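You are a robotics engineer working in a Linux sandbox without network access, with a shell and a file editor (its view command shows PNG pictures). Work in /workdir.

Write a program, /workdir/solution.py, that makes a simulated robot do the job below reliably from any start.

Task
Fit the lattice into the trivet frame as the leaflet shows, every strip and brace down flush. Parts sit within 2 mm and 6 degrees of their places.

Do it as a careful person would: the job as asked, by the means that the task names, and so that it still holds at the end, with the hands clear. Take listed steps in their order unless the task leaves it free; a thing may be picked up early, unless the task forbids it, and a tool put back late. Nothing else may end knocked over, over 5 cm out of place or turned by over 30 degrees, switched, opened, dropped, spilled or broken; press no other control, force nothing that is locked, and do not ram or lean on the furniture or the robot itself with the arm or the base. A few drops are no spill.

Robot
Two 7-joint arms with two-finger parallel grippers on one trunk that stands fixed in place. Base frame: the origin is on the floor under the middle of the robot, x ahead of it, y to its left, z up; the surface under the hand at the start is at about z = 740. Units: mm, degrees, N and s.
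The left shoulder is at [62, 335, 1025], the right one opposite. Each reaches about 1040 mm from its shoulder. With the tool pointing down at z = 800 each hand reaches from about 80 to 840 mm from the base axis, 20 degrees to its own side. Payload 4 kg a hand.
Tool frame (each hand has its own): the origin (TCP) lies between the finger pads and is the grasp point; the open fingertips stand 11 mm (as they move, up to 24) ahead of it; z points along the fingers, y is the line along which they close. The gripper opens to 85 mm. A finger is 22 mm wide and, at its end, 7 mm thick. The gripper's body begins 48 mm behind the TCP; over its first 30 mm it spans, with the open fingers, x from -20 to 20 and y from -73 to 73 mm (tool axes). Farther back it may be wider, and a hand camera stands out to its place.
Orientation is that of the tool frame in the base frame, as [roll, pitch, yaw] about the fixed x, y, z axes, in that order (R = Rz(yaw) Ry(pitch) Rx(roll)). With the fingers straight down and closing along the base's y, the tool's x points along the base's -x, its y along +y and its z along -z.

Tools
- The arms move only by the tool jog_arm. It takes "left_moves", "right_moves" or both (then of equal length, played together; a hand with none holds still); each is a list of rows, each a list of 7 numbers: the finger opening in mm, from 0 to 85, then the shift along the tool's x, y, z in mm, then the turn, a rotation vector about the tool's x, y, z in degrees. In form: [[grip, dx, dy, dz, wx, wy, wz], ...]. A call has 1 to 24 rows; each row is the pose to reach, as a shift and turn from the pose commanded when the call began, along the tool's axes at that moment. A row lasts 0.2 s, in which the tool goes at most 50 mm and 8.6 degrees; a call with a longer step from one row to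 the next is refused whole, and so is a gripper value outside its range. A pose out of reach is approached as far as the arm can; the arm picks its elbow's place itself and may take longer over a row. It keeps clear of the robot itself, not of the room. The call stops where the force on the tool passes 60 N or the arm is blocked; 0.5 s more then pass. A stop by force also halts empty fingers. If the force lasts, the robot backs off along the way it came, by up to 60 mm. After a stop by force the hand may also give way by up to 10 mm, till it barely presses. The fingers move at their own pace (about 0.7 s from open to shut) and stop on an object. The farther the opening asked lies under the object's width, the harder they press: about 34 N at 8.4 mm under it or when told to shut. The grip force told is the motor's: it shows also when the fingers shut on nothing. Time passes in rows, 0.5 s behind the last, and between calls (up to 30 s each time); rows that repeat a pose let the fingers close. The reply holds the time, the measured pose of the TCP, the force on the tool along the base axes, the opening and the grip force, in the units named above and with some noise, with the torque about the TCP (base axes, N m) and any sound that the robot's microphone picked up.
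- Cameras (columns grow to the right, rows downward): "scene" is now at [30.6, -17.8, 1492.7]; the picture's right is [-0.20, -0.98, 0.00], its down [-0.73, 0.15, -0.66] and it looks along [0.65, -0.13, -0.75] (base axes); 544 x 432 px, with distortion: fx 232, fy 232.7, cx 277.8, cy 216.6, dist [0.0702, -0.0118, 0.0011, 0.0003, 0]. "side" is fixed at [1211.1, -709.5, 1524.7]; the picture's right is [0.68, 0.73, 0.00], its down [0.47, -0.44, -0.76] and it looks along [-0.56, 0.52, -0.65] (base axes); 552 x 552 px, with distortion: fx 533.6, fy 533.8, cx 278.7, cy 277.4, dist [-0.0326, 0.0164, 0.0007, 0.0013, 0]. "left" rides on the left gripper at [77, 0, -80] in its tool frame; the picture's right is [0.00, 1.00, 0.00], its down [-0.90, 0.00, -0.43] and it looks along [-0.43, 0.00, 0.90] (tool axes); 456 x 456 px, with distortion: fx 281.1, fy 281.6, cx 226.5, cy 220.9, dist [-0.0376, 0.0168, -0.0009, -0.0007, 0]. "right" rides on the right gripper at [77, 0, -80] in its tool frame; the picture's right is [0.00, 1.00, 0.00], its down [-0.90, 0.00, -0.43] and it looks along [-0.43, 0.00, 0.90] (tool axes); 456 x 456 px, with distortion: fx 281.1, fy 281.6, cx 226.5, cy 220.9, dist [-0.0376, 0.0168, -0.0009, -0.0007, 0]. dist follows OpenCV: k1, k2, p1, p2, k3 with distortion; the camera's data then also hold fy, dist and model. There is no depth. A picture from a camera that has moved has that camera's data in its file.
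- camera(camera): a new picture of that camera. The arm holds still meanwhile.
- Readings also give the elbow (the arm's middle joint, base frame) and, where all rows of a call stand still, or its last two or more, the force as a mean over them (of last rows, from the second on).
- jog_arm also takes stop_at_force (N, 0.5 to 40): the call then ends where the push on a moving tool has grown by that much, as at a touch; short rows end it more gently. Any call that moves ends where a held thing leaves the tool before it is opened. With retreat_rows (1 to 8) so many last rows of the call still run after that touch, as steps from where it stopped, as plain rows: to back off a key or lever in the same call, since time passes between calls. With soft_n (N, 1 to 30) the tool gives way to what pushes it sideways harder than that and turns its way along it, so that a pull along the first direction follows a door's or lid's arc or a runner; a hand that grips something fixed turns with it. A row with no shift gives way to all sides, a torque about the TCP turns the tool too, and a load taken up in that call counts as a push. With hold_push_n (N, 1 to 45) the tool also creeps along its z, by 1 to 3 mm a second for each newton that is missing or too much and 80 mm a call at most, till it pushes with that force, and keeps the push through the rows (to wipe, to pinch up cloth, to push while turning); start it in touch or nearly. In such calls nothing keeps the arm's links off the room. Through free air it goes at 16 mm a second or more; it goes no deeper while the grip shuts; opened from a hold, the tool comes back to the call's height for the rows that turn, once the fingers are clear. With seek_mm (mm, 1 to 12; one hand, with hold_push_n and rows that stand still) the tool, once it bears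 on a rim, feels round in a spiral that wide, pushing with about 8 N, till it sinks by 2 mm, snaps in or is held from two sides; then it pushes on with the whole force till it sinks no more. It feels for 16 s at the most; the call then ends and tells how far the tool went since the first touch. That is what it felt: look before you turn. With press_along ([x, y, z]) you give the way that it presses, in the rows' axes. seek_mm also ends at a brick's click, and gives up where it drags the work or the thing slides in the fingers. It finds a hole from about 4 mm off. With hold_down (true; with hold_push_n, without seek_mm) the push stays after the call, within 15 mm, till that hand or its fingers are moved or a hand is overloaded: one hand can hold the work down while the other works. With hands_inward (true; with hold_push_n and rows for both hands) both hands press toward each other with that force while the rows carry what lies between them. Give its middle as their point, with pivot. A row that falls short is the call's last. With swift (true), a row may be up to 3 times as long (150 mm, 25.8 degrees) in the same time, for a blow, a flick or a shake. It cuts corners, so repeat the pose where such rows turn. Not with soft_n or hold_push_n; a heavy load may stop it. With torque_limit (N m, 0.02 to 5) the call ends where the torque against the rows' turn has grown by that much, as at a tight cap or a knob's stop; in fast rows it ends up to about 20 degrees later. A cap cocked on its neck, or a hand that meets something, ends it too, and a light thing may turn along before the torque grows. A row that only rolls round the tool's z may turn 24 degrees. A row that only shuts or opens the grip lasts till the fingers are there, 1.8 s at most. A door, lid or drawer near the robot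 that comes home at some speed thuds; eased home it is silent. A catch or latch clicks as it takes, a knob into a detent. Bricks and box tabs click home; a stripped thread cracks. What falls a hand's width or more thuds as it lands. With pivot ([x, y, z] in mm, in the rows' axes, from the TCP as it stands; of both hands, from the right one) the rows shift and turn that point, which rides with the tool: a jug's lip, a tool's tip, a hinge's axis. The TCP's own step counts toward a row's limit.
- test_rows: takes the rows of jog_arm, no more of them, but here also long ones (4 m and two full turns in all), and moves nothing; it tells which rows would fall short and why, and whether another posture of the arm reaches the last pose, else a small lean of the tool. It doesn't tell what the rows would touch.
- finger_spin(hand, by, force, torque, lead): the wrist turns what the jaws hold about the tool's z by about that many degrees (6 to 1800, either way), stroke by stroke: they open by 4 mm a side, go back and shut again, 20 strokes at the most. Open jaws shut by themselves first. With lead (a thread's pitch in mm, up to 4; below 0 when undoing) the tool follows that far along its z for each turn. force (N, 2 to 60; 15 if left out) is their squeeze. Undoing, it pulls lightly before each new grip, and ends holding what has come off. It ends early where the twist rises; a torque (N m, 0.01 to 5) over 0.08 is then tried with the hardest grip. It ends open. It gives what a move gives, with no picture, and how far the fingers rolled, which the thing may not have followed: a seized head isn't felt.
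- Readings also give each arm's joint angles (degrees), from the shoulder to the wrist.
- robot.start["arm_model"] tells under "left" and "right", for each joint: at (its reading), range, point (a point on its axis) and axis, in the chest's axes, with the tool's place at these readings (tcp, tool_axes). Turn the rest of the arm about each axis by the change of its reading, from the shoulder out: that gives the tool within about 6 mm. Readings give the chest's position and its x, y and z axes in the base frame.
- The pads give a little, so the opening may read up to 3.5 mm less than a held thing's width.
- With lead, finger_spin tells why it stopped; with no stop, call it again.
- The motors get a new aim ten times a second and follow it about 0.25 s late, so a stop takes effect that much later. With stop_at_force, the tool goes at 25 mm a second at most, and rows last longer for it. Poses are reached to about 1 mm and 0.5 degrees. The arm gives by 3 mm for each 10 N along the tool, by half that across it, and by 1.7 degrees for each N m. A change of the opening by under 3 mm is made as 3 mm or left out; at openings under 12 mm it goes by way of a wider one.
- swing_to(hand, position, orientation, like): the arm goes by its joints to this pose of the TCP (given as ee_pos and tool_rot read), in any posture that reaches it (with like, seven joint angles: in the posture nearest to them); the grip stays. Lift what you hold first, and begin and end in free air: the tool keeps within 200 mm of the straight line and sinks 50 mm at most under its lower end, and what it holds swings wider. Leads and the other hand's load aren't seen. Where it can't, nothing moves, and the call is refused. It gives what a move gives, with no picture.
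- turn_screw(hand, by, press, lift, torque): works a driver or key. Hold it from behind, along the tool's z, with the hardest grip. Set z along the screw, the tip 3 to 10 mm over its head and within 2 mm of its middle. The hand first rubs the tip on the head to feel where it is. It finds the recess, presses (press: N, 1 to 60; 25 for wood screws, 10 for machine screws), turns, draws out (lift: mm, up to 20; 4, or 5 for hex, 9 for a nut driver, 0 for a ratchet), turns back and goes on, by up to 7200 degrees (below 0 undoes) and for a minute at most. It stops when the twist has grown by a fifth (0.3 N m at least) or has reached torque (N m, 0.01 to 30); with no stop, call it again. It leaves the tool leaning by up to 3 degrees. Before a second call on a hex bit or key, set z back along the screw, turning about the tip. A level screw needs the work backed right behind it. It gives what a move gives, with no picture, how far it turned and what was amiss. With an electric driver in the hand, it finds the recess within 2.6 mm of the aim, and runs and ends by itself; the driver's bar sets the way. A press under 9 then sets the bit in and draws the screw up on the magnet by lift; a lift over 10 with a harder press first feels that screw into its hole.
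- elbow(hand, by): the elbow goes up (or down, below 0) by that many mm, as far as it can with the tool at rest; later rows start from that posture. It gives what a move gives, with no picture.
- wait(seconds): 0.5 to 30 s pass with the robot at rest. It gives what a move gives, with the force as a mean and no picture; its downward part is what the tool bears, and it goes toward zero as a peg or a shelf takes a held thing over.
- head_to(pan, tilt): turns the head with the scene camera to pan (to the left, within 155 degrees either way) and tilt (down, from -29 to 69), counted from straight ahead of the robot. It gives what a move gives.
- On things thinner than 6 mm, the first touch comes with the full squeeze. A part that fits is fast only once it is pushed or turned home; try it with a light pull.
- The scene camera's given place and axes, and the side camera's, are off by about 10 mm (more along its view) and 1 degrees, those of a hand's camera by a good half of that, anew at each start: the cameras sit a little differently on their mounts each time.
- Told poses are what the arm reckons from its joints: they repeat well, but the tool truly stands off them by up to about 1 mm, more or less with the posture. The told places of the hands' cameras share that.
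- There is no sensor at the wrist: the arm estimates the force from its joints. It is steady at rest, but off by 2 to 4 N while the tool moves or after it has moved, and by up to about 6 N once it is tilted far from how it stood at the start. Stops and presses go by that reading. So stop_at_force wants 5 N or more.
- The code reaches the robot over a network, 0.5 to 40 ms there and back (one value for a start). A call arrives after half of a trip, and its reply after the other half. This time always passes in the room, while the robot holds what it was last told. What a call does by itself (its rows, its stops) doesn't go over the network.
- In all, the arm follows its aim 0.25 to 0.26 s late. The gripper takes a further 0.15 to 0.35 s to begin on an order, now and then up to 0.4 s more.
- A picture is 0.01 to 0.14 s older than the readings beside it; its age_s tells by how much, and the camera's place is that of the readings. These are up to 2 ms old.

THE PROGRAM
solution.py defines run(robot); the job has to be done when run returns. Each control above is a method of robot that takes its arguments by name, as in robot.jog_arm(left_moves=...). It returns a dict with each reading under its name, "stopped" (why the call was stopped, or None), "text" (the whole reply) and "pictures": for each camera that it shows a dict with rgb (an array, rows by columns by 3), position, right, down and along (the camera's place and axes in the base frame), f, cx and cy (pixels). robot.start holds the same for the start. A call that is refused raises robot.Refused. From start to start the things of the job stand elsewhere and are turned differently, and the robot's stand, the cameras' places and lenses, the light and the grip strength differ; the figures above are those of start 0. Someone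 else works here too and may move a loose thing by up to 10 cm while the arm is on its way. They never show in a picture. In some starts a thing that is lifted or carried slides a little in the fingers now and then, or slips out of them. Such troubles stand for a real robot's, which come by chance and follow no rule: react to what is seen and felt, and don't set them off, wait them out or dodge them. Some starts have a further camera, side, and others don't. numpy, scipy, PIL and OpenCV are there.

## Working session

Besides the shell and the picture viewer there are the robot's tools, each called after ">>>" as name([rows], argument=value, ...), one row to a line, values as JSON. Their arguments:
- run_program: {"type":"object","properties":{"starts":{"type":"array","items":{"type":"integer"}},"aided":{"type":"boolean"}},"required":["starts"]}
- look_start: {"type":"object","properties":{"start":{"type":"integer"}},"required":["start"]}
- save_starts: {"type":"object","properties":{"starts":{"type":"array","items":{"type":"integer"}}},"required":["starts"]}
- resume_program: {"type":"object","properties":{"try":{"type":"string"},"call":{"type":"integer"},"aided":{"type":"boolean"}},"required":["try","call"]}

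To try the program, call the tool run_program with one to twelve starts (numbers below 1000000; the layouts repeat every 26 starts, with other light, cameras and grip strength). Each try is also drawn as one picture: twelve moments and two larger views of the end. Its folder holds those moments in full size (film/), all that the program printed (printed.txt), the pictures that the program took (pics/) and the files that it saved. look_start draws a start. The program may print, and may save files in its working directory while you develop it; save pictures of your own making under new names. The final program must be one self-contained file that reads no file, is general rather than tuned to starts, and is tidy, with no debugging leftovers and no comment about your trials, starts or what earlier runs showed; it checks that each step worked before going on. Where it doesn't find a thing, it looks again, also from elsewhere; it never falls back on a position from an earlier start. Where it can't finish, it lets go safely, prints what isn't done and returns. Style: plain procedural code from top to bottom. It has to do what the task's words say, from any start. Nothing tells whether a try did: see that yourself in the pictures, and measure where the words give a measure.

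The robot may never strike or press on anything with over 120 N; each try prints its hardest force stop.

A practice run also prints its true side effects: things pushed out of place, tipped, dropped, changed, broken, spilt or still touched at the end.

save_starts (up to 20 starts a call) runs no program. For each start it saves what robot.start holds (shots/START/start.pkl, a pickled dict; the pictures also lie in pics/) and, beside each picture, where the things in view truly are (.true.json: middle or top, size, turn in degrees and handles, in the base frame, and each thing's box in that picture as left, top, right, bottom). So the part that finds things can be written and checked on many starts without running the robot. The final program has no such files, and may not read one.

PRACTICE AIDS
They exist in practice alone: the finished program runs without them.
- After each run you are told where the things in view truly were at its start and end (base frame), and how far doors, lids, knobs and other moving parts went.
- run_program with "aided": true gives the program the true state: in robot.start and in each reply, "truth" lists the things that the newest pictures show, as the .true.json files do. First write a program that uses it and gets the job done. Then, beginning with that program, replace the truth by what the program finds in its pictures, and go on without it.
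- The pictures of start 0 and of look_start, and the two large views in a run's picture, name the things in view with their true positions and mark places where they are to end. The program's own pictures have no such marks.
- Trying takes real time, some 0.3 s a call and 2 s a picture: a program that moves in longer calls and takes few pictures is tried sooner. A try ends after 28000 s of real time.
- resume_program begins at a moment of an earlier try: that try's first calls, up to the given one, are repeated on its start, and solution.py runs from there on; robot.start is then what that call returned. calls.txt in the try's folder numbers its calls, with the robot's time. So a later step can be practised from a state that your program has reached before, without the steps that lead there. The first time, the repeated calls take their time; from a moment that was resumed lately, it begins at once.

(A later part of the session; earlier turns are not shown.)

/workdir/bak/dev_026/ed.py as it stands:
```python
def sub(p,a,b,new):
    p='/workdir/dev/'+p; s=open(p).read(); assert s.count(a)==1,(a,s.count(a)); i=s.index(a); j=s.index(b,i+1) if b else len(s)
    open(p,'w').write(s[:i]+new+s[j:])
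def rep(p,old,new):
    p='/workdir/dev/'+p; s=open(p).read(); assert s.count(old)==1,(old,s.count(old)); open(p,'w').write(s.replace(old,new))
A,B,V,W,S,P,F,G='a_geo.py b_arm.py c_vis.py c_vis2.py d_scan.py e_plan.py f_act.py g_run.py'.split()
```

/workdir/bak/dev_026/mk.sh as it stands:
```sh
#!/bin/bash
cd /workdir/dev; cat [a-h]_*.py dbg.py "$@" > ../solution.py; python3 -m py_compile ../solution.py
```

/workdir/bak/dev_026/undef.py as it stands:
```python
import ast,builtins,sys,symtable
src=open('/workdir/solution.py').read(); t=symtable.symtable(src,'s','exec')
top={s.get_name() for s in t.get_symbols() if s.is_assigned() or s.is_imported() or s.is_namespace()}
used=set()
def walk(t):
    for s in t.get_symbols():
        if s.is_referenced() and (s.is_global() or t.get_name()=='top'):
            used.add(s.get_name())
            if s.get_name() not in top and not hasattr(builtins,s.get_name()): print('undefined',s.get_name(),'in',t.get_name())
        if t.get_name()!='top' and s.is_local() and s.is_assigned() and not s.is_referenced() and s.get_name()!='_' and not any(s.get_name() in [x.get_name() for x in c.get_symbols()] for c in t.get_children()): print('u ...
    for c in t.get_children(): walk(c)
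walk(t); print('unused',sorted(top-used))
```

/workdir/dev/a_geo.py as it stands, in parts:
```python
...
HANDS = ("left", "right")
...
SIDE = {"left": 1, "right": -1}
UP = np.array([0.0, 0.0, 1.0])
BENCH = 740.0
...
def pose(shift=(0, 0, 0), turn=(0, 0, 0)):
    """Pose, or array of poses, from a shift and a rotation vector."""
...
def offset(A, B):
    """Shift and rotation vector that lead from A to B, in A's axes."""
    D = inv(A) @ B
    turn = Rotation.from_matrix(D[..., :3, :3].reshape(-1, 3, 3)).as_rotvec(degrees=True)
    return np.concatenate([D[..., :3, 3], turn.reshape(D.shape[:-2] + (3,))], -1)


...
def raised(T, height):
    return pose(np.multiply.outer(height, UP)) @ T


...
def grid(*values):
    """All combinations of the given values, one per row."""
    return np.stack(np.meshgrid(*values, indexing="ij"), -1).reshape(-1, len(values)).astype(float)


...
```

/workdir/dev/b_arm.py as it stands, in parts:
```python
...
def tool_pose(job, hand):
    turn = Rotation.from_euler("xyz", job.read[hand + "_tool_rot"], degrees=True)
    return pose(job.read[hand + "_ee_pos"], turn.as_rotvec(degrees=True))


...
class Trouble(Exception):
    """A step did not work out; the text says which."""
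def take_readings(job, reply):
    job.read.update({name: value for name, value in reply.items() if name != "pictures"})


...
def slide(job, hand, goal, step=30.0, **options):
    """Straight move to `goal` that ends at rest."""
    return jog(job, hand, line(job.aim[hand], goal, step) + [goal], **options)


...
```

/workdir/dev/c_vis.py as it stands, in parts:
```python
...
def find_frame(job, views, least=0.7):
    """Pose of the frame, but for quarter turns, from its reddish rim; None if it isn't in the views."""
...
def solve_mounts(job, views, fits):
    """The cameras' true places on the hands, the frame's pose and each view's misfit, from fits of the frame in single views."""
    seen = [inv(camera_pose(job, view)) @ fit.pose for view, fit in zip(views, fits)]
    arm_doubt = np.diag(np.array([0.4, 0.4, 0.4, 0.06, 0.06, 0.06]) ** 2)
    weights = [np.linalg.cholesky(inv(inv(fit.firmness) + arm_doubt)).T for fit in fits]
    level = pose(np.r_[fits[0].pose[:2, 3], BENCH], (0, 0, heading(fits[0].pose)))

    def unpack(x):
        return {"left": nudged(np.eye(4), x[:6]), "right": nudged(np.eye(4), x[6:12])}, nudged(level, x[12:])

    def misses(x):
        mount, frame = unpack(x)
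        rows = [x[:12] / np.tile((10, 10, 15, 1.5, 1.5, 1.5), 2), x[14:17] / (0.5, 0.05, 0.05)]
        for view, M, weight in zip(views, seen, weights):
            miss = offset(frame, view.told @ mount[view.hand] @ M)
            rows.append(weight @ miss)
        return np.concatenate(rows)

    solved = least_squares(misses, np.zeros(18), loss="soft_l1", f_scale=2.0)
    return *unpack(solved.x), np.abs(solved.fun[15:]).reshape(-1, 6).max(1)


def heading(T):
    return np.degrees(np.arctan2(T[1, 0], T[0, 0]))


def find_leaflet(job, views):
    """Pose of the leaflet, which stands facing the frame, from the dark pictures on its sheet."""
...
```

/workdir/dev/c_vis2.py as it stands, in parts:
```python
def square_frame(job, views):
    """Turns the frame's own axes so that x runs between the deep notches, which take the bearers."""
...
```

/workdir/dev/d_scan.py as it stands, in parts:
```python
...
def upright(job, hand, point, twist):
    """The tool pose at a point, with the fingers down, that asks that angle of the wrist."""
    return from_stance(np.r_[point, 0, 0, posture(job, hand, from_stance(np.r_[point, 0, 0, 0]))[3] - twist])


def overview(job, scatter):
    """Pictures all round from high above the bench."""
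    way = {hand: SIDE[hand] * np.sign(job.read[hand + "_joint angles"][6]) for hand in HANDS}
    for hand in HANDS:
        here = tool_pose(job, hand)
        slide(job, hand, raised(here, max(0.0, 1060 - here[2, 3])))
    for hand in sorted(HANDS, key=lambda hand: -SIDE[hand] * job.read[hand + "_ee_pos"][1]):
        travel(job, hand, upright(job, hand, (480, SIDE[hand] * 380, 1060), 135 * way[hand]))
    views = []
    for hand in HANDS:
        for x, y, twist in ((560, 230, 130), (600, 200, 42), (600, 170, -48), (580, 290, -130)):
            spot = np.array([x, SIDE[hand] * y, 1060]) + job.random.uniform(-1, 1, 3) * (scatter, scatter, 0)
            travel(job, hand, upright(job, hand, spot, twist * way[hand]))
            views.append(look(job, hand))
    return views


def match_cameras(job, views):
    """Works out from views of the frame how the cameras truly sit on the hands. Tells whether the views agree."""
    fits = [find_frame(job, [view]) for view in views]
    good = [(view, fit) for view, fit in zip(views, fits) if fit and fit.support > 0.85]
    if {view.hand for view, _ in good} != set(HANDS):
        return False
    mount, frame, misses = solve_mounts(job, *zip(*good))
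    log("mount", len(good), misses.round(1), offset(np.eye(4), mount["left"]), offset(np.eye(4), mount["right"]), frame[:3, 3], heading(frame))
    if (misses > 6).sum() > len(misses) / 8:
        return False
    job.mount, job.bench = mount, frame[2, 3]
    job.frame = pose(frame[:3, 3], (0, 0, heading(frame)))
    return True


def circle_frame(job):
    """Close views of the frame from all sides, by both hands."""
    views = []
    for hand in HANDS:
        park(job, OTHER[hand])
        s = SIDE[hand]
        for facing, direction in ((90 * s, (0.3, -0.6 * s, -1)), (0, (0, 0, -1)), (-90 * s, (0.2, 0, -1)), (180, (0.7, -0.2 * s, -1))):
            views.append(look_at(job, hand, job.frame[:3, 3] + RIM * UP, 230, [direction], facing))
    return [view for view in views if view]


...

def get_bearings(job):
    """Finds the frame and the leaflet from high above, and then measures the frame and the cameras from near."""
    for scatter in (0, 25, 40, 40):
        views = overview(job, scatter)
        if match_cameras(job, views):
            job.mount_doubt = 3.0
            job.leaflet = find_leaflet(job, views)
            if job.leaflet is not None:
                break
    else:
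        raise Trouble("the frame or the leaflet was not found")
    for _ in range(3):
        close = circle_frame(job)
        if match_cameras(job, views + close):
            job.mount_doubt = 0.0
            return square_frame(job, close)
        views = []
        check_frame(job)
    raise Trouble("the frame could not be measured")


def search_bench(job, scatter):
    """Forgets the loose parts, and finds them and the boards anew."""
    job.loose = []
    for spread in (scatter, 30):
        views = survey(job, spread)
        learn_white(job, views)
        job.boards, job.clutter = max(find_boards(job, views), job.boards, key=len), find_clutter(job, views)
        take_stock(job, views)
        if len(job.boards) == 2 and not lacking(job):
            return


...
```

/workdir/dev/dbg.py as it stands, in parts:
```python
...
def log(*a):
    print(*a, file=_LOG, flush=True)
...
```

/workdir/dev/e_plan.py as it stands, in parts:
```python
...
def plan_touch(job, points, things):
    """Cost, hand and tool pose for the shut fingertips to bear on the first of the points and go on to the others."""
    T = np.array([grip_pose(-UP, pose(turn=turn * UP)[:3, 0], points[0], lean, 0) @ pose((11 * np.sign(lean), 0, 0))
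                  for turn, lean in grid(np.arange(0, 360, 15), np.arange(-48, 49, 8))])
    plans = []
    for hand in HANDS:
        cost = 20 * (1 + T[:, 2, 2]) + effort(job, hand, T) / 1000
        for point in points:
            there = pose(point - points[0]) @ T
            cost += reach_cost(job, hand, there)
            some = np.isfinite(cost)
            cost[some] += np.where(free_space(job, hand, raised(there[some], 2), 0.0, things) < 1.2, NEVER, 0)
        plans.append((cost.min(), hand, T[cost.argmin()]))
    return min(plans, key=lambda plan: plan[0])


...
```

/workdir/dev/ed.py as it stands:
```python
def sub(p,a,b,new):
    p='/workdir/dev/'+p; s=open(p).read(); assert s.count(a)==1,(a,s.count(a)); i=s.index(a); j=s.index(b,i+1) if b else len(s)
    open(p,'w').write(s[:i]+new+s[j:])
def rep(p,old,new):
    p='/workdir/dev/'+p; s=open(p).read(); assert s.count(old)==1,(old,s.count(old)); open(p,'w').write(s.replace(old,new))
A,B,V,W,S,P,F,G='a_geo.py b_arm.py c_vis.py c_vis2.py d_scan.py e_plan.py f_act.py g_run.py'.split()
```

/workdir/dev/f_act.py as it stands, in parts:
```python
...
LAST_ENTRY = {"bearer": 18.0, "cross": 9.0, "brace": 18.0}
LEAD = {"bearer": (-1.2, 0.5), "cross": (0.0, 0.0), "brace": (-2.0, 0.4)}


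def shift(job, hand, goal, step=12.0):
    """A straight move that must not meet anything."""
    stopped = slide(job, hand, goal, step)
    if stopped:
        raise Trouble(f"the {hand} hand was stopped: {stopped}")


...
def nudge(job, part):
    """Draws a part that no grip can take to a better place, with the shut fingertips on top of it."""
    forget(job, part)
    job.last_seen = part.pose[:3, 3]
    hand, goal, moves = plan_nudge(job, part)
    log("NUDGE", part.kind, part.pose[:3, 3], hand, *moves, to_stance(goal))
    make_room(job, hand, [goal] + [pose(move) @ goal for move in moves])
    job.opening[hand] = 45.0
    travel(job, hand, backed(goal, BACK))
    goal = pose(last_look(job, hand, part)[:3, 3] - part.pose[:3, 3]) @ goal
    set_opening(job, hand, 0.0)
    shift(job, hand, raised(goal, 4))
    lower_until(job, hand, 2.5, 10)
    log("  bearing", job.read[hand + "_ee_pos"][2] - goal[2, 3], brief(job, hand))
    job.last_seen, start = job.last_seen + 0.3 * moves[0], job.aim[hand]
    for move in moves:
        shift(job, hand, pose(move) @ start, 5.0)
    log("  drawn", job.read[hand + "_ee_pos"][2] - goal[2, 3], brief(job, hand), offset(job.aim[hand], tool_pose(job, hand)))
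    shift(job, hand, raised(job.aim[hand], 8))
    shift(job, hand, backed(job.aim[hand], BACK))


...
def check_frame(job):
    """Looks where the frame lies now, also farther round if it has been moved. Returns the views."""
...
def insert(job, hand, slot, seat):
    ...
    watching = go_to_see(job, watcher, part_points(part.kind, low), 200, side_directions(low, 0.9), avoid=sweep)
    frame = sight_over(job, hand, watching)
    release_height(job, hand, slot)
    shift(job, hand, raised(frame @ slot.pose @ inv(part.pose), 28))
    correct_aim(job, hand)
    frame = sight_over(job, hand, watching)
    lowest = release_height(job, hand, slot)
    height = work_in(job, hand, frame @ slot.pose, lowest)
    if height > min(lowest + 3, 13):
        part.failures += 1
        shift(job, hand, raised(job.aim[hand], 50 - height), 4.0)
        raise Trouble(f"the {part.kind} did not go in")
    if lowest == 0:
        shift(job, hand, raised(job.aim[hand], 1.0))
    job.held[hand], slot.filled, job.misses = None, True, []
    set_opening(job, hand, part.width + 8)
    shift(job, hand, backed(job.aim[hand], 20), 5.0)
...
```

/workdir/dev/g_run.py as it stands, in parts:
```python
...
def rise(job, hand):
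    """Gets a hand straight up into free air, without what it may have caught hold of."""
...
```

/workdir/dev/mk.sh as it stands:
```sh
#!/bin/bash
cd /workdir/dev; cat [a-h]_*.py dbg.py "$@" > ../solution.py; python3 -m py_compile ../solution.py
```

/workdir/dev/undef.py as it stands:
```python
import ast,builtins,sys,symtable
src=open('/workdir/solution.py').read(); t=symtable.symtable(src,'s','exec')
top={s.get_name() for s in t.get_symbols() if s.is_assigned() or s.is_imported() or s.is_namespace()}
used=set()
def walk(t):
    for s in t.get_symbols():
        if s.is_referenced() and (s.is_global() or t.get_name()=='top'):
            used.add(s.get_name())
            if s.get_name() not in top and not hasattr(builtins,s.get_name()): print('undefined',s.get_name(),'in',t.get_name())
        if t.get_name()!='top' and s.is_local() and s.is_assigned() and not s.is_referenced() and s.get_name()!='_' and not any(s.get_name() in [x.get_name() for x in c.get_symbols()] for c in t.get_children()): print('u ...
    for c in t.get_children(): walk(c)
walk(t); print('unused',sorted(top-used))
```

```bash
cd /workdir && export OMP_NUM_THREADS=1 && python3 - <<'E'
exec(open('dev/ed.py').read())
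rep(F,'''def shift(job, hand, goal, step=12.0):
    """A straight move that must not meet anything."""
    stopped = slide(job, hand, goal, step)''','''def shift(job, hand, goal, step=12.0, **options):
    """A straight move that must not meet anything."""
    stopped = slide(job, hand, goal, step, **options)''')
rep(F,"shift(job, hand, pose(move) @ start, 5.0)","shift(job, hand, pose(move) @ start, 5.0, stop_at_force=25)")
rep(S,'''def overview(job, scatter):
    """Pictures all round from high above the bench."""
    way = {hand: SIDE[hand] * np.sign(job.read[hand + "_joint angles"][6]) for hand in HANDS}
    for hand in HANDS:
        here = tool_pose(job, hand)
        slide(job, hand, raised(here, max(0.0, 1060 - here[2, 3])))
''','''def go_high(job, hand, height):
    here = tool_pose(job, hand)
    slide(job, hand, raised(here, max(0.0, height - here[2, 3])))


def unwind(job, hand):
    """Swings an arm whose shoulder or wrist stands turned over into its usual posture, high above the bench."""
    joints = job.read[hand + "_joint angles"]
    if np.abs(joints[0:5:2]).max() < 120:
        return
    go_high(job, hand, 1100)
    roll = float(np.clip(joints[6], -135, 135))
    for x, y, z in grid((480, 400), (380, 480), (1150, 1220)):
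        goal = upright(job, hand, (x, SIDE[hand] * y, z), SIDE[hand] * roll)
        turn = Rotation.from_matrix(goal[:3, :3]).as_euler("xyz", degrees=True)
        try:
            reply = job.robot.swing_to(hand=hand, position=goal[:3, 3].tolist(), orientation=turn.tolist(),
                                       like=[0, 30, 0, 80, 0, 80, roll])
        except job.robot.Refused as refusal:
            print(f"The {hand} arm can't swing that way: {refusal}")
            continue
        take_readings(job, reply)
        job.aim[hand] = tool_pose(job, hand)
        log("UNWIND", hand, joints, job.read[hand + "_joint angles"], offset(goal, job.aim[hand]), reply["stopped"])
        return


def overview(job, scatter):
    """Pictures all round from high above the bench."""
    for hand in HANDS:
        go_high(job, hand, 1060)
    for hand in HANDS:
        unwind(job, hand)
    way = {hand: SIDE[hand] * np.copysign(1, job.read[hand + "_joint angles"][6]) for hand in HANDS}
''')
sub(S,"def match_cameras(job, views):","def circle_frame",'''def match_cameras(job, views):
    """Works out from views of the frame where it lies and how the cameras truly sit on the hands.

    Returns the number of cameras that show it; 0 if the views don't agree.
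    """
    fits = [find_frame(job, [view]) for view in views]
    good = [(view, fit) for view, fit in zip(views, fits) if fit and fit.support > 0.85]
    if not good:
        return 0
    mount, frame, misses = solve_mounts(job, *zip(*good))
    log("mount", [view.hand[0] for view, _ in good], misses.round(1), offset(np.eye(4), mount["left"]), offset(np.eye(4), mount["right"]), frame[:3, 3], heading(frame))
    if (misses > 6).sum() > len(misses) / 8:
        return 0
    job.mount, job.bench = mount, frame[2, 3]
    job.frame = pose(frame[:3, 3], (0, 0, heading(frame)))
    return len({view.hand for view, _ in good})


''')
sub(S,"def get_bearings(job):","def search_bench",'''def get_bearings(job):
    """Finds the frame and the leaflet from high above, and then measures them and the cameras from near."""
    for scatter in (0, 25, 40, 60):
        views = overview(job, scatter)
        cameras = match_cameras(job, views)
        if cameras:
            job.mount_doubt = 3.0 if cameras == 2 else 10.0
            job.leaflet = find_leaflet(job, views)
            if job.leaflet is not None:
                break
    else:
        raise Trouble("the frame or the leaflet was not found")
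    for earlier in (views, [], []):
        close = circle_frame(job)
        if match_cameras(job, earlier + close) == 2:
            job.mount_doubt = 0.0
            leaflet = find_leaflet(job, views)
            job.leaflet = job.leaflet if leaflet is None else leaflet
            return square_frame(job, close)
        check_frame(job)
    raise Trouble("the frame could not be measured")


''')
rep(V,'''    level = pose(np.r_[fits[0].pose[:2, 3], BENCH], (0, 0, heading(fits[0].pose)))
''','''    level = pose(np.r_[fits[0].pose[:2, 3], BENCH], (0, 0, heading(fits[0].pose)))
    quarters = [pose(turn=90 * np.round((heading(fit.pose) - heading(level)) / 90) * UP) for fit in fits]
''')
rep(V,'''        for view, M, weight in zip(views, seen, weights):
            miss = offset(frame, view.told @ mount[view.hand] @ M)
            rows.append(weight @ miss)
''','''        for view, M, weight, quarter in zip(views, seen, weights, quarters):
            rows.append(weight @ offset(frame @ quarter, view.told @ mount[view.hand] @ M))
''')
rep(G,'''    for hand in HANDS:
        rise(job, hand)
    if job.mount_doubt == 0:''','''    for hand in HANDS:
        rise(job, hand)
    for hand in HANDS:
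        unwind(job, hand)
    if job.mount_doubt == 0:''')
E
bash dev/mk.sh; python3 dev/undef.py; for s in 16 23 77; do echo == $s; grep -n -B9 -A3 TROUBLE runs/026_start$s/log.txt | cut -c1-200; done
```

```text
unused local wall in build_shapes
unused local step in build_slots
unused local sx in build_slots
unused local detour in plan_route
unused local arm_doubt in solve_mounts
unused local around in nearest_views
unused local blockers in identify
unused local swing in identify
unused local across_it in side_directions
unused local turns in seats_of
unused local grips in placing_costs
unused local above in plan_nudge
unused local T in plan_frame_place
unused local supply in plan_frame_place
unused local __init__ in Counting
unused local __getattr__ in Counting
unused ['_JOB', 'build_grips', 'os', 'restore', 'run']
== 16
122-  last look 92 0.99 150 [ 0.91  0.29  0.04 -0.06 -0.05  0.12]
123-  closed 6.0 6.0 F=[-3.2, -0.7, 2.2] w=6.0 ff=27.1
124--- call 424 t 588.1 cpu 54 MB 256
125-INSERT cross right [46.  0.]
126-  work 0.89 501 [ 0.2  -0.18  0.1   0.05  0.06  0.04]
127-  held [93, 94] 0.9 284 [-0.91  0.23  0.04  0.33 -0.13  0.07]
128-  work 0.87 392 [-0.23  0.12  0.31  0.05  0.05 -0.01]
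129-  held [95, 96] 0.88 263 [ 0.09  0.08 -0.01  0.25  0.09  0.04]
130-  trace 21:0.0 20:0.1 19:-0.2 18:-0.5 17:-0.5 16:0.6 15:0.6 14:0.4 13:0.1 12:-0.2 11:-0.2 10:-0.3 9:-0.4 8:-0.4 7:0.6 6:0.4 5:0.4 4:1.9 w1.5 w0.9 2:3.2 w3.0 w3.0 w3.0 w3.0 w1.1 w1.6
131:TROUBLE the cross did not go in 
132--- call 468 t 665.9 cpu 55 MB 256
133-  frame 97 0.92 [ 0.2  -0.14  0.01  0.02  0.01 -0.07]
134--- call 476 t 677.2 cpu 55 MB 256
--
137-  held [98, 99] 0.91 274 [ 0.02 -0.07  0.18  0.09  0.41 -0.18]
138-  work 0.87 396 [0.18 0.07 0.48 0.04 0.03 0.01]
139-  held [100, 101] 0.9 261 [0.15 0.05 0.11 0.07 0.13 0.04]
140-  trace 21:-0.2 20:0.0 19:-0.3 18:-0.5 17:-0.4 16:0.5 15:0.3 14:0.0 13:-0.3 12:-0.2 11:-0.3 10:0.3 9:1.2 w0.0 8:0.6 7:1.0 6:1.9 w1.8 w1.3 w0.5 5:1.5 w1.2 w1.1 w0.8 4:1.8 w1.7 w1.2 w1.1 w1.1 w-1.3 
141-  seated [102, 103] 0.0 0.1 0.97 [0.35 0.17]
142--- call 533 t 773.0 cpu 56 MB 256
143-PICK brace [685.63 191.8  760.08] left 0.0 5.0 [  0.     0.    22.32   0.   180.     0.  ] 12.0
144-  last look 104 0.96 68 [ 0.02  0.4   0.    0.02 -0.   -0.15]
145-  closed 4.8 5.0 F=[0.8, -0.6, 1.4] w=4.8 ff=26.5
146:TROUBLE a part slipped out of the left hand 
147--- call 544 t 794.3 cpu 61 MB 256
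148-  frame 105 0.93 [-0.38  0.11 -0.26  0.05  0.01 -0.09]
149--- call 551 t 805.6 cpu 61 MB 256
--
206-  held [133] 0.75 84 [ 0.13 -0.03 -0.27 -0.05  0.41  0.01]
207-  held [134] 0.82 68 [-0.12 -0.53 -0.29 -0.02 -0.17 -0.11]
208-  closed 5.2 5.0 F=[-3.2, 1.4, -3.2] w=5.2 ff=26.5
209--- call 731 t 1039.0 cpu 86 MB 256
210-INSERT brace right [-23. -69.]
211-  work 0.88 551 [-0.04 -0.03  0.06  0.03  0.05  0.04]
212-  held [135] 0.89 75 [-0.41 -0.22  1.07  0.11  0.39  0.21]
213-  work 0.83 460 [ 0.07 -0.2  -0.1   0.06  0.02  0.02]
214-  held [136] 0.83 89 [ 0.33  0.02  0.06  0.13 -5.44  0.03] first 0.69 60
215:TROUBLE the brace has slid too far in the fingers 
216--- call 737 t 1045.4 cpu 87 MB 256
217-  frame 137 0.92 [-0.24 -0.04  0.04  0.05 -0.01 -0.06]
218--- call 745 t 1058.4 cpu 87 MB 256
219-PUT DOWN [ 465.   -330.33  749.07]
220--- call 753 t 1087.4 cpu 105 MB 256
221-  cand 0.64 [ 465. -330.] 58 11 brace 0.96 381 [ 464.39 -330.45  749.21] True
222-inspect brace [ 464.65 -330.49  749.07] 59.7 [-0.  0.  1.] 0.89 142
223--- call 763 t 1099.4 cpu 107 MB 256
224-PICK brace [ 464.65 -330.49  749.07] right 1.9 5.0 [  2.54   0.    22.18 179.75   0.    -9.42] 12.0
225-  last look 143 1.0 68 [-0.02 -0.09 -0.01  0.02  0.    0.  ]
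226-  closed 4.8 5.0 F=[-1.0, 0.1, 1.6] w=4.8 ff=26.8
227:TROUBLE a part slipped out of the right hand 
228--- call 770 t 1109.9 cpu 109 MB 256
229-  frame 144 0.93 [-0.01  0.14  0.01  0.04  0.03  0.03]
230--- call 775 t 1119.6 cpu 109 MB 256
== 23
81-  last look 71 0.92 191 [ 0.2  -0.12  0.11  0.06 -0.16 -0.1 ]
82-  closed 6.0 6.0 F=[-0.8, -1.4, 0.6] w=6.0 ff=35.7
83--- call 278 t 392.6 cpu 49 MB 253
84-INSERT bearer right [ 0. 46.]
85-  work 0.97 364 [-0.13 -0.1   0.36 -0.08  0.01 -0.04]
86-  held [72, 73] 0.92 360 [-0.49 -0.31  0.49 -0.65  0.37 -0.11]
87-  work 0.96 280 [-0.29  0.22  0.44 -0.05  0.01 -0.01]
88-  held [74, 75] 0.92 340 [ 0.   -0.07  0.01 -0.31 -0.01 -0.01]
89-  trace 21:-0.3 20:-0.2 19:0.4 18:1.1 17:0.7 16:1.0 15:2.0 w0.7 14:0.4 13:0.3 11:0.5 9:0.3 7:2.0 w1.0 5:3.0 w3.0 w3.0 w2.9 w2.2 w2.2 w2.1
90:TROUBLE the bearer did not go in 
91--- call 322 t 469.2 cpu 49 MB 253
92-  frame 76 0.97 [ 0.93 -0.42  0.07 -0.04  0.05  0.07]
93--- call 330 t 480.8 cpu 49 MB 253
== 77
197-  held [119] 0.88 118 [-0.44  1.52 -3.09 -1.8  -0.04  0.17] first 0.8 118
198-  held [120] 0.81 62 [ 0.23 -1.36  0.14 -0.32  0.02 -0.52]
199-  closed 5.3 5.0 F=[0.3, -5.3, 3.3] w=5.3 ff=25.1
200--- call 585 t 797.2 cpu 85 MB 253
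201-INSERT brace right [-23. -69.]
202-  work 0.85 527 [ 0.13  0.01 -0.21  0.01  0.02  0.  ]
203-  held [121] 0.81 46 [0.6  0.09 0.28 0.08 1.37 0.08]
204-  work 0.78 447 [-0.22  0.25 -0.48  0.03  0.02 -0.01]
205-  held [122] 0.84 88 [ 3.07  0.09  2.06  0.08 -6.84  0.2 ] first 0.79 39
206:TROUBLE the brace has slid too far in the fingers 
207--- call 594 t 809.3 cpu 86 MB 253
208-  frame 123 0.93 [ 0.55 -0.22 -0.18  0.02  0.02  0.03]
209--- call 600 t 821.4 cpu 86 MB 253
```

```bash
cd /workdir && export OMP_NUM_THREADS=1 && python3 - <<'E'
exec(open('dev/ed.py').read())
rep(F,'''LEAD = {''','''WELL_IN = {"bearer": 12.0, "cross": 5.0, "brace": 13.0}
LEAD = {''')
rep(F,"if height > min(lowest + 3, 13):","if height > WELL_IN[part.kind]:")
E
bash dev/mk.sh; mkdir -p bak/dev_029 && cp dev/[a-h]_*.py bak/dev_029/; cat dev/sumry.py
```

```text
import sys,re,glob
for d in sorted(glob.glob(f'/workdir/runs/{sys.argv[1]}*'),key=lambda s:int(s.split('start')[-1])):
    L=open(d+'/log.txt').read().split('\n')
    c=lambda k:sum(l.startswith(k) for l in L)
    last=[l for l in L if l.startswith('-- call')][-1]
    print(d.split('/')[-1],last[3:],'| pick',c('PICK'),'over',c('HAND OVER'),'ins',c('INSERT'),'down',c('PUT DOWN'),'nudge',c('NUDGE'),'press',c('PRESS'),'flush',c('FLUSH'),'drag',c('DRAG'),'surveys',c('brace board'))
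    call=0
    for l in L:
        if l.startswith('-- call'): call=l.split()[2]
        if l.startswith('TROUBLE'): print('    ',call,l[8:150])
```

>>> run_program(starts=[34,45,60,28,30,31])

```text
start 34: the program ran to its end; ended at 1213 s after 904 calls; force stops 0; side effects: none; picture: runs/029_start34/film.png
truly, at the start (base frame, mm): trivet frame middle [709.0, 32.0, 754.0], turned -2.0 degrees; bearer strip middle [755.0, -245.0, 760.0], turned 90.0 degrees; cross strip middle [623.0, -245.0, 760.0], turned 90.0 degrees; bearer strip middle [711.0, -245.0, 760.0], turned 90.0 degrees; cross strip middle [579.0, -245.0, 760.0], turned 90.0 degrees; bearer strip middle [667.0, -245.0, 760.0], turned 90.0 degrees; cross strip middle [535.0, -245.0, 760.0], turned 90.0 degrees; cherry brace middle [735.0, 242.0, 760.0], turned 90.0 degrees; cherry brace middle [622.0, 266.0, 760.0], turned -130.0 degrees; cherry brace middle [679.0, 405.0, 742.0], turned 179.0 degrees; cherry brace middle [562.0, 195.0, 760.0], turned 18.0 degrees; cherry brace middle [717.0, 348.0, 760.0], turned -73.0 degrees; cherry brace middle [785.0, 342.0, 749.0], turned 67.0 degrees; cherry brace middle [606.0, 318.0, 760.0], turned -134.0 degrees; cherry brace middle [589.0, 382.0, 760.0], turned -100.0 degrees; trivet leaflet middle [397.0, 104.0, 873.0], turned 93.0 degrees
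truly, at the end (base frame, mm): trivet frame middle [705.0, 33.0, 754.0], turned -3.0 degrees; bearer strip middle [703.0, -13.0, 759.0], turned 177.0 degrees; cross strip middle [751.0, 31.0, 759.0], turned 87.0 degrees; bearer strip middle [705.0, 33.0, 759.0], turned 178.0 degrees; cross strip middle [705.0, 33.0, 759.0], turned 87.0 degrees; bearer strip middle [707.0, 79.0, 759.0], turned -2.0 degrees; cross strip middle [659.0, 35.0, 759.0], turned -93.0 degrees; cherry brace middle [775.0, 53.0, 759.0], turned 132.0 degrees; cherry brace middle [637.0, 59.0, 759.0], turned -137.0 degrees; cherry brace middle [773.0, 7.0, 759.0], turned -138.0 degrees; cherry brace middle [725.0, -37.0, 759.0], turned 43.0 degrees; cherry brace middle [679.0, -35.0, 759.0], turned -48.0 degrees; cherry brace middle [731.0, 101.0, 759.0], turned 132.0 degrees; cherry brace middle [635.0, 13.0, 759.0], turned -47.0 degrees; cherry brace middle [685.0, 103.0, 759.0], turned -138.0 degrees; blue cloth middle [377.0, 458.0, 759.0], its own corners [[423.0, 411.0, 741.0], [466.0, 482.0, 759.0], [284.0, 501.0, 741.0], [287.0, 357.0, 741.0]], 27% lying open
Done: all strips and braces sit flush in the frame.

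start 45: the program ran to its end; ended at 1386 s after 955 calls; force stops 0; side effects: none; picture: runs/029_start45/film.png
truly, at the start (base frame, mm): trivet frame middle [759.0, -130.0, 754.0], turned -164.0 degrees; bearer strip middle [755.0, -395.0, 760.0], turned 90.0 degrees; cross strip middle [608.0, -410.0, 760.0], turned -91.0 degrees; bearer strip middle [711.0, -395.0, 760.0], turned 90.0 degrees; cross strip middle [579.0, -395.0, 760.0], turned 90.0 degrees; bearer strip middle [667.0, -395.0, 760.0], turned 90.0 degrees; cross strip middle [534.0, -349.0, 760.0], turned -91.0 degrees; cherry brace middle [748.0, 157.0, 760.0], turned -154.0 degrees; cherry brace middle [685.0, 92.0, 760.0], turned 90.0 degrees; cherry brace middle [609.0, 188.0, 760.0], turned 76.0 degrees; cherry brace middle [537.0, 180.0, 742.0], turned -109.0 degrees; cherry brace middle [733.0, 221.0, 760.0], turned 164.0 degrees; cherry brace middle [680.0, 147.0, 760.0], turned 12.0 degrees; cherry brace middle [635.0, 188.0, 760.0], turned 90.0 degrees; cherry brace middle [591.0, 253.0, 742.0], turned -3.0 degrees; trivet leaflet middle [398.0, -116.0, 873.0], turned 90.0 degrees
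truly, at the end (base frame, mm): trivet frame middle [668.0, -111.0, 754.0], turned -164.0 degrees; bearer strip middle [656.0, -66.0, 759.0], turned -164.0 degrees; cross strip middle [712.0, -99.0, 759.0], turned -74.0 degrees; bearer strip middle [680.0, -155.0, 759.0], turned -164.0 degrees; cross strip middle [624.0, -123.0, 759.0], turned 106.0 degrees; bearer strip middle [668.0, -111.0, 759.0], turned -164.0 degrees; cross strip middle [668.0, -111.0, 759.0], turned -74.0 degrees; cherry brace middle [729.0, -70.0, 759.0], turned 150.0 degrees; cherry brace middle [665.0, -183.0, 759.0], turned -30.0 degrees; cherry brace middle [627.0, -51.0, 759.0], turned 60.0 degrees; cherry brace middle [709.0, -171.0, 759.0], turned -120.0 degrees; cherry brace middle [596.0, -108.0, 759.0], turned 60.0 degrees; cherry brace middle [608.0, -151.0, 759.0], turned -30.0 degrees; cherry brace middle [672.0, -38.0, 759.0], turned 151.0 degrees; cherry brace middle [741.0, -114.0, 759.0], turned 60.0 degrees; strip board middle [644.0, -395.0, 748.0], turned 90.0 degrees
Trouble: the frame is no longer where it was.
Done: all strips and braces sit flush in the frame.

start 60: the program ran to its end; ended at 1214 s after 914 calls; force stops 0; side effects: none; picture: runs/029_start60/film.png
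truly, at the start (base frame, mm): trivet frame middle [709.0, 32.0, 754.0], turned -2.0 degrees; bearer strip middle [755.0, -245.0, 760.0], turned 90.0 degrees; cross strip middle [623.0, -245.0, 760.0], turned 90.0 degrees; bearer strip middle [711.0, -245.0, 760.0], turned 90.0 degrees; cross strip middle [579.0, -245.0, 760.0], turned 90.0 degrees; bearer strip middle [667.0, -245.0, 760.0], turned 90.0 degrees; cross strip middle [535.0, -245.0, 760.0], turned 90.0 degrees; cherry brace middle [735.0, 242.0, 760.0], turned 90.0 degrees; cherry brace middle [622.0, 266.0, 760.0], turned -130.0 degrees; cherry brace middle [679.0, 405.0, 742.0], turned 179.0 degrees; cherry brace middle [562.0, 195.0, 760.0], turned 18.0 degrees; cherry brace middle [717.0, 348.0, 760.0], turned -73.0 degrees; cherry brace middle [785.0, 342.0, 749.0], turned 67.0 degrees; cherry brace middle [606.0, 318.0, 760.0], turned -134.0 degrees; cherry brace middle [589.0, 382.0, 760.0], turned -100.0 degrees; trivet leaflet middle [397.0, 104.0, 873.0], turned 93.0 degrees
truly, at the end (base frame, mm): trivet frame middle [703.0, 31.0, 754.0], turned -3.0 degrees; bearer strip middle [700.0, -15.0, 759.0], turned 177.0 degrees; cross strip middle [657.0, 33.0, 759.0], turned -93.0 degrees; bearer strip middle [705.0, 77.0, 759.0], turned 177.0 degrees; cross strip middle [703.0, 31.0, 759.0], turned 87.0 degrees; bearer strip middle [703.0, 31.0, 759.0], turned 177.0 degrees; cross strip middle [748.0, 29.0, 759.0], turned 87.0 degrees; cherry brace middle [722.0, -39.0, 759.0], turned 42.0 degrees; cherry brace middle [633.0, 11.0, 759.0], turned -47.0 degrees; cherry brace middle [770.0, 4.0, 759.0], turned -138.0 degrees; cherry brace middle [683.0, 101.0, 759.0], turned 42.0 degrees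; cherry brace middle [676.0, -37.0, 759.0], turned -49.0 degrees; cherry brace middle [729.0, 99.0, 759.0], turned 132.0 degrees; cherry brace middle [773.0, 50.0, 759.0], turned -47.0 degrees; cherry brace middle [635.0, 57.0, 759.0], turned -138.0 degrees; blue cloth middle [377.0, 458.0, 759.0], its own corners [[423.0, 411.0, 741.0], [466.0, 482.0, 759.0], [284.0, 501.0, 741.0], [287.0, 357.0, 741.0]], 27% lying open
Trouble: a part slipped out of the right hand.
Trouble: a part slipped out of the left hand.
Done: all strips and braces sit flush in the frame.

start 28: the program ran to its end; ended at 1174 s after 859 calls; force stops 0; side effects: none; picture: runs/029_start28/film.png
truly, at the start (base frame, mm): trivet frame middle [722.0, -92.0, 754.0], turned 98.0 degrees; bearer strip middle [755.0, -345.0, 760.0], turned 90.0 degrees; cross strip middle [623.0, -345.0, 760.0], turned 90.0 degrees; bearer strip middle [711.0, -345.0, 760.0], turned 90.0 degrees; cross strip middle [579.0, -345.0, 760.0], turned 90.0 degrees; bearer strip middle [667.0, -345.0, 760.0], turned 90.0 degrees; cross strip middle [540.0, -364.0, 761.0], turned -95.0 degrees; cherry brace middle [639.0, 304.0, 749.0], turned 3.0 degrees; cherry brace middle [754.0, 284.0, 760.0], turned 2.0 degrees; cherry brace middle [655.0, 189.0, 760.0], turned -117.0 degrees; cherry brace middle [675.0, 80.0, 749.0], turned -4.0 degrees; cherry brace middle [783.0, 166.0, 742.0], turned 112.0 degrees; cherry brace middle [695.0, 264.0, 760.0], turned -57.0 degrees; cherry brace middle [616.0, 260.0, 760.0], turned 93.0 degrees; cherry brace middle [592.0, 172.0, 760.0], turned 139.0 degrees; trivet leaflet middle [393.0, -104.0, 873.0], turned 89.0 degrees
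truly, at the end (base frame, mm): trivet frame middle [717.0, -91.0, 754.0], turned 98.0 degrees; bearer strip middle [717.0, -91.0, 759.0], turned 98.0 degrees; cross strip middle [723.0, -136.0, 759.0], turned -173.0 degrees; bearer strip middle [672.0, -97.0, 759.0], turned 98.0 degrees; cross strip middle [717.0, -91.0, 759.0], turned -172.0 degrees; bearer strip middle [763.0, -85.0, 759.0], turned 98.0 degrees; cross strip middle [711.0, -45.0, 759.0], turned 8.0 degrees; cherry brace middle [646.0, -77.0, 759.0], turned 53.0 degrees; cherry brace middle [686.0, -26.0, 759.0], turned 53.0 degrees; cherry brace middle [704.0, -162.0, 759.0], turned 142.0 degrees; cherry brace middle [749.0, -156.0, 759.0], turned 53.0 degrees; cherry brace middle [782.0, -59.0, 759.0], turned 143.0 degrees; cherry brace middle [731.0, -19.0, 759.0], turned -38.0 degrees; cherry brace middle [789.0, -104.0, 759.0], turned 53.0 degrees; cherry brace middle [652.0, -123.0, 759.0], turned 142.0 degrees; blue cloth middle [377.0, 358.0, 759.0], its own corners [[423.0, 311.0, 741.0], [466.0, 382.0, 759.0], [284.0, 401.0, 741.0], [287.0, 257.0, 741.0]], 27% lying open
Done: all strips and braces sit flush in the frame.

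start 30: the program ran to its end; ended at 1319 s after 964 calls; force stops 0; side effects: none; picture: runs/029_start30/film.png
truly, at the start (base frame, mm): trivet frame middle [746.0, -3.0, 754.0], turned 163.0 degrees; bearer strip middle [755.0, -295.0, 760.0], turned 90.0 degrees; cross strip middle [623.0, -295.0, 760.0], turned 90.0 degrees; bearer strip middle [711.0, -295.0, 760.0], turned 90.0 degrees; cross strip middle [599.0, -360.0, 760.0], turned -93.0 degrees; bearer strip middle [667.0, -295.0, 760.0], turned 90.0 degrees; cross strip middle [535.0, -295.0, 760.0], turned 90.0 degrees; cherry brace middle [735.0, 192.0, 760.0], turned 90.0 degrees; cherry brace middle [682.0, 238.0, 760.0], turned 101.0 degrees; cherry brace middle [778.0, 234.0, 742.0], turned -90.0 degrees; cherry brace middle [552.0, 131.0, 749.0], turned 102.0 degrees; cherry brace middle [611.0, 304.0, 760.0], turned 82.0 degrees; cherry brace middle [690.0, 321.0, 760.0], turned -35.0 degrees; cherry brace middle [606.0, 208.0, 760.0], turned -65.0 degrees; cherry brace middle [699.0, 144.0, 760.0], turned -174.0 degrees; trivet leaflet middle [390.0, -15.0, 873.0], turned 89.0 degrees
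truly, at the end (base frame, mm): trivet frame middle [743.0, 0.0, 754.0], turned 164.0 degrees; bearer strip middle [755.0, 44.0, 759.0], turned -16.0 degrees; cross strip middle [787.0, -13.0, 759.0], turned -106.0 degrees; bearer strip middle [743.0, 0.0, 759.0], turned -16.0 degrees; cross strip middle [698.0, 12.0, 759.0], turned 74.0 degrees; bearer strip middle [730.0, -45.0, 759.0], turned -16.0 degrees; cross strip middle [743.0, 0.0, 759.0], turned -106.0 degrees; cherry brace middle [746.0, -73.0, 759.0], turned 29.0 degrees; cherry brace middle [670.0, -3.0, 759.0], turned 119.0 degrees; cherry brace middle [815.0, 3.0, 759.0], turned 119.0 degrees; cherry brace middle [803.0, -41.0, 759.0], turned -151.0 degrees; cherry brace middle [702.0, -61.0, 759.0], turned 119.0 degrees; cherry brace middle [683.0, 41.0, 759.0], turned -151.0 degrees; cherry brace middle [739.0, 72.0, 759.0], turned -151.0 degrees; cherry brace middle [784.0, 60.0, 759.0], turned 119.0 degrees; blue cloth middle [377.0, 408.0, 759.0], its own corners [[423.0, 361.0, 741.0], [466.0, 432.0, 759.0], [284.0, 451.0, 741.0], [287.0, 307.0, 741.0]], 27% lying open
Done: all strips and braces sit flush in the frame.

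start 31: the program ran to its end; ended at 1285 s after 932 calls; force stops 0; side effects: none; picture: runs/029_start31/film.png
truly, at the start (base frame, mm): trivet frame middle [687.0, -30.0, 754.0], turned 76.0 degrees; bearer strip middle [755.0, -295.0, 760.0], turned 90.0 degrees; cross strip middle [623.0, -295.0, 760.0], turned 90.0 degrees; bearer strip middle [711.0, -295.0, 760.0], turned 90.0 degrees; cross strip middle [579.0, -295.0, 760.0], turned 90.0 degrees; bearer strip middle [667.0, -295.0, 760.0], turned 90.0 degrees; cross strip middle [535.0, -295.0, 760.0], turned 90.0 degrees; cherry brace middle [732.0, 345.0, 760.0], turned 97.0 degrees; cherry brace middle [676.0, 205.0, 760.0], turned 86.0 degrees; cherry brace middle [627.0, 208.0, 760.0], turned 86.0 degrees; cherry brace middle [570.0, 170.0, 760.0], turned -25.0 degrees; cherry brace middle [785.0, 305.0, 749.0], turned -129.0 degrees; cherry brace middle [678.0, 334.0, 760.0], turned 3.0 degrees; cherry brace middle [662.0, 278.0, 760.0], turned 73.0 degrees; cherry brace middle [545.0, 354.0, 742.0], turned 74.0 degrees; trivet leaflet middle [399.0, 65.0, 873.0], turned 94.0 degrees
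truly, at the end (base frame, mm): trivet frame middle [684.0, -27.0, 754.0], turned 75.0 degrees; bearer strip middle [729.0, -38.0, 759.0], turned -105.0 degrees; cross strip middle [673.0, -71.0, 759.0], turned 165.0 degrees; bearer strip middle [640.0, -15.0, 759.0], turned -105.0 degrees; cross strip middle [684.0, -27.0, 759.0], turned 165.0 degrees; bearer strip middle [684.0, -27.0, 759.0], turned -105.0 degrees; cross strip middle [696.0, 18.0, 759.0], turned 165.0 degrees; cherry brace middle [745.0, -66.0, 759.0], turned 31.0 degrees; cherry brace middle [644.0, -88.0, 759.0], turned -60.0 degrees; cherry brace middle [612.0, -31.0, 759.0], turned 120.0 degrees; cherry brace middle [689.0, -99.0, 759.0], turned 30.0 degrees; cherry brace middle [624.0, 13.0, 759.0], turned -150.0 degrees; cherry brace middle [680.0, 46.0, 759.0], turned 30.0 degrees; cherry brace middle [724.0, 34.0, 759.0], turned 120.0 degrees; cherry brace middle [756.0, -22.0, 759.0], turned 120.0 degrees; blue cloth middle [377.0, 408.0, 759.0], its own corners [[423.0, 361.0, 741.0], [466.0, 432.0, 759.0], [284.0, 451.0, 741.0], [287.0, 307.0, 741.0]], 27% lying open
Trouble: a part slipped out of the right hand.
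Trouble: a part slipped out of the right hand.
Done: all strips and braces sit flush in the frame.
```

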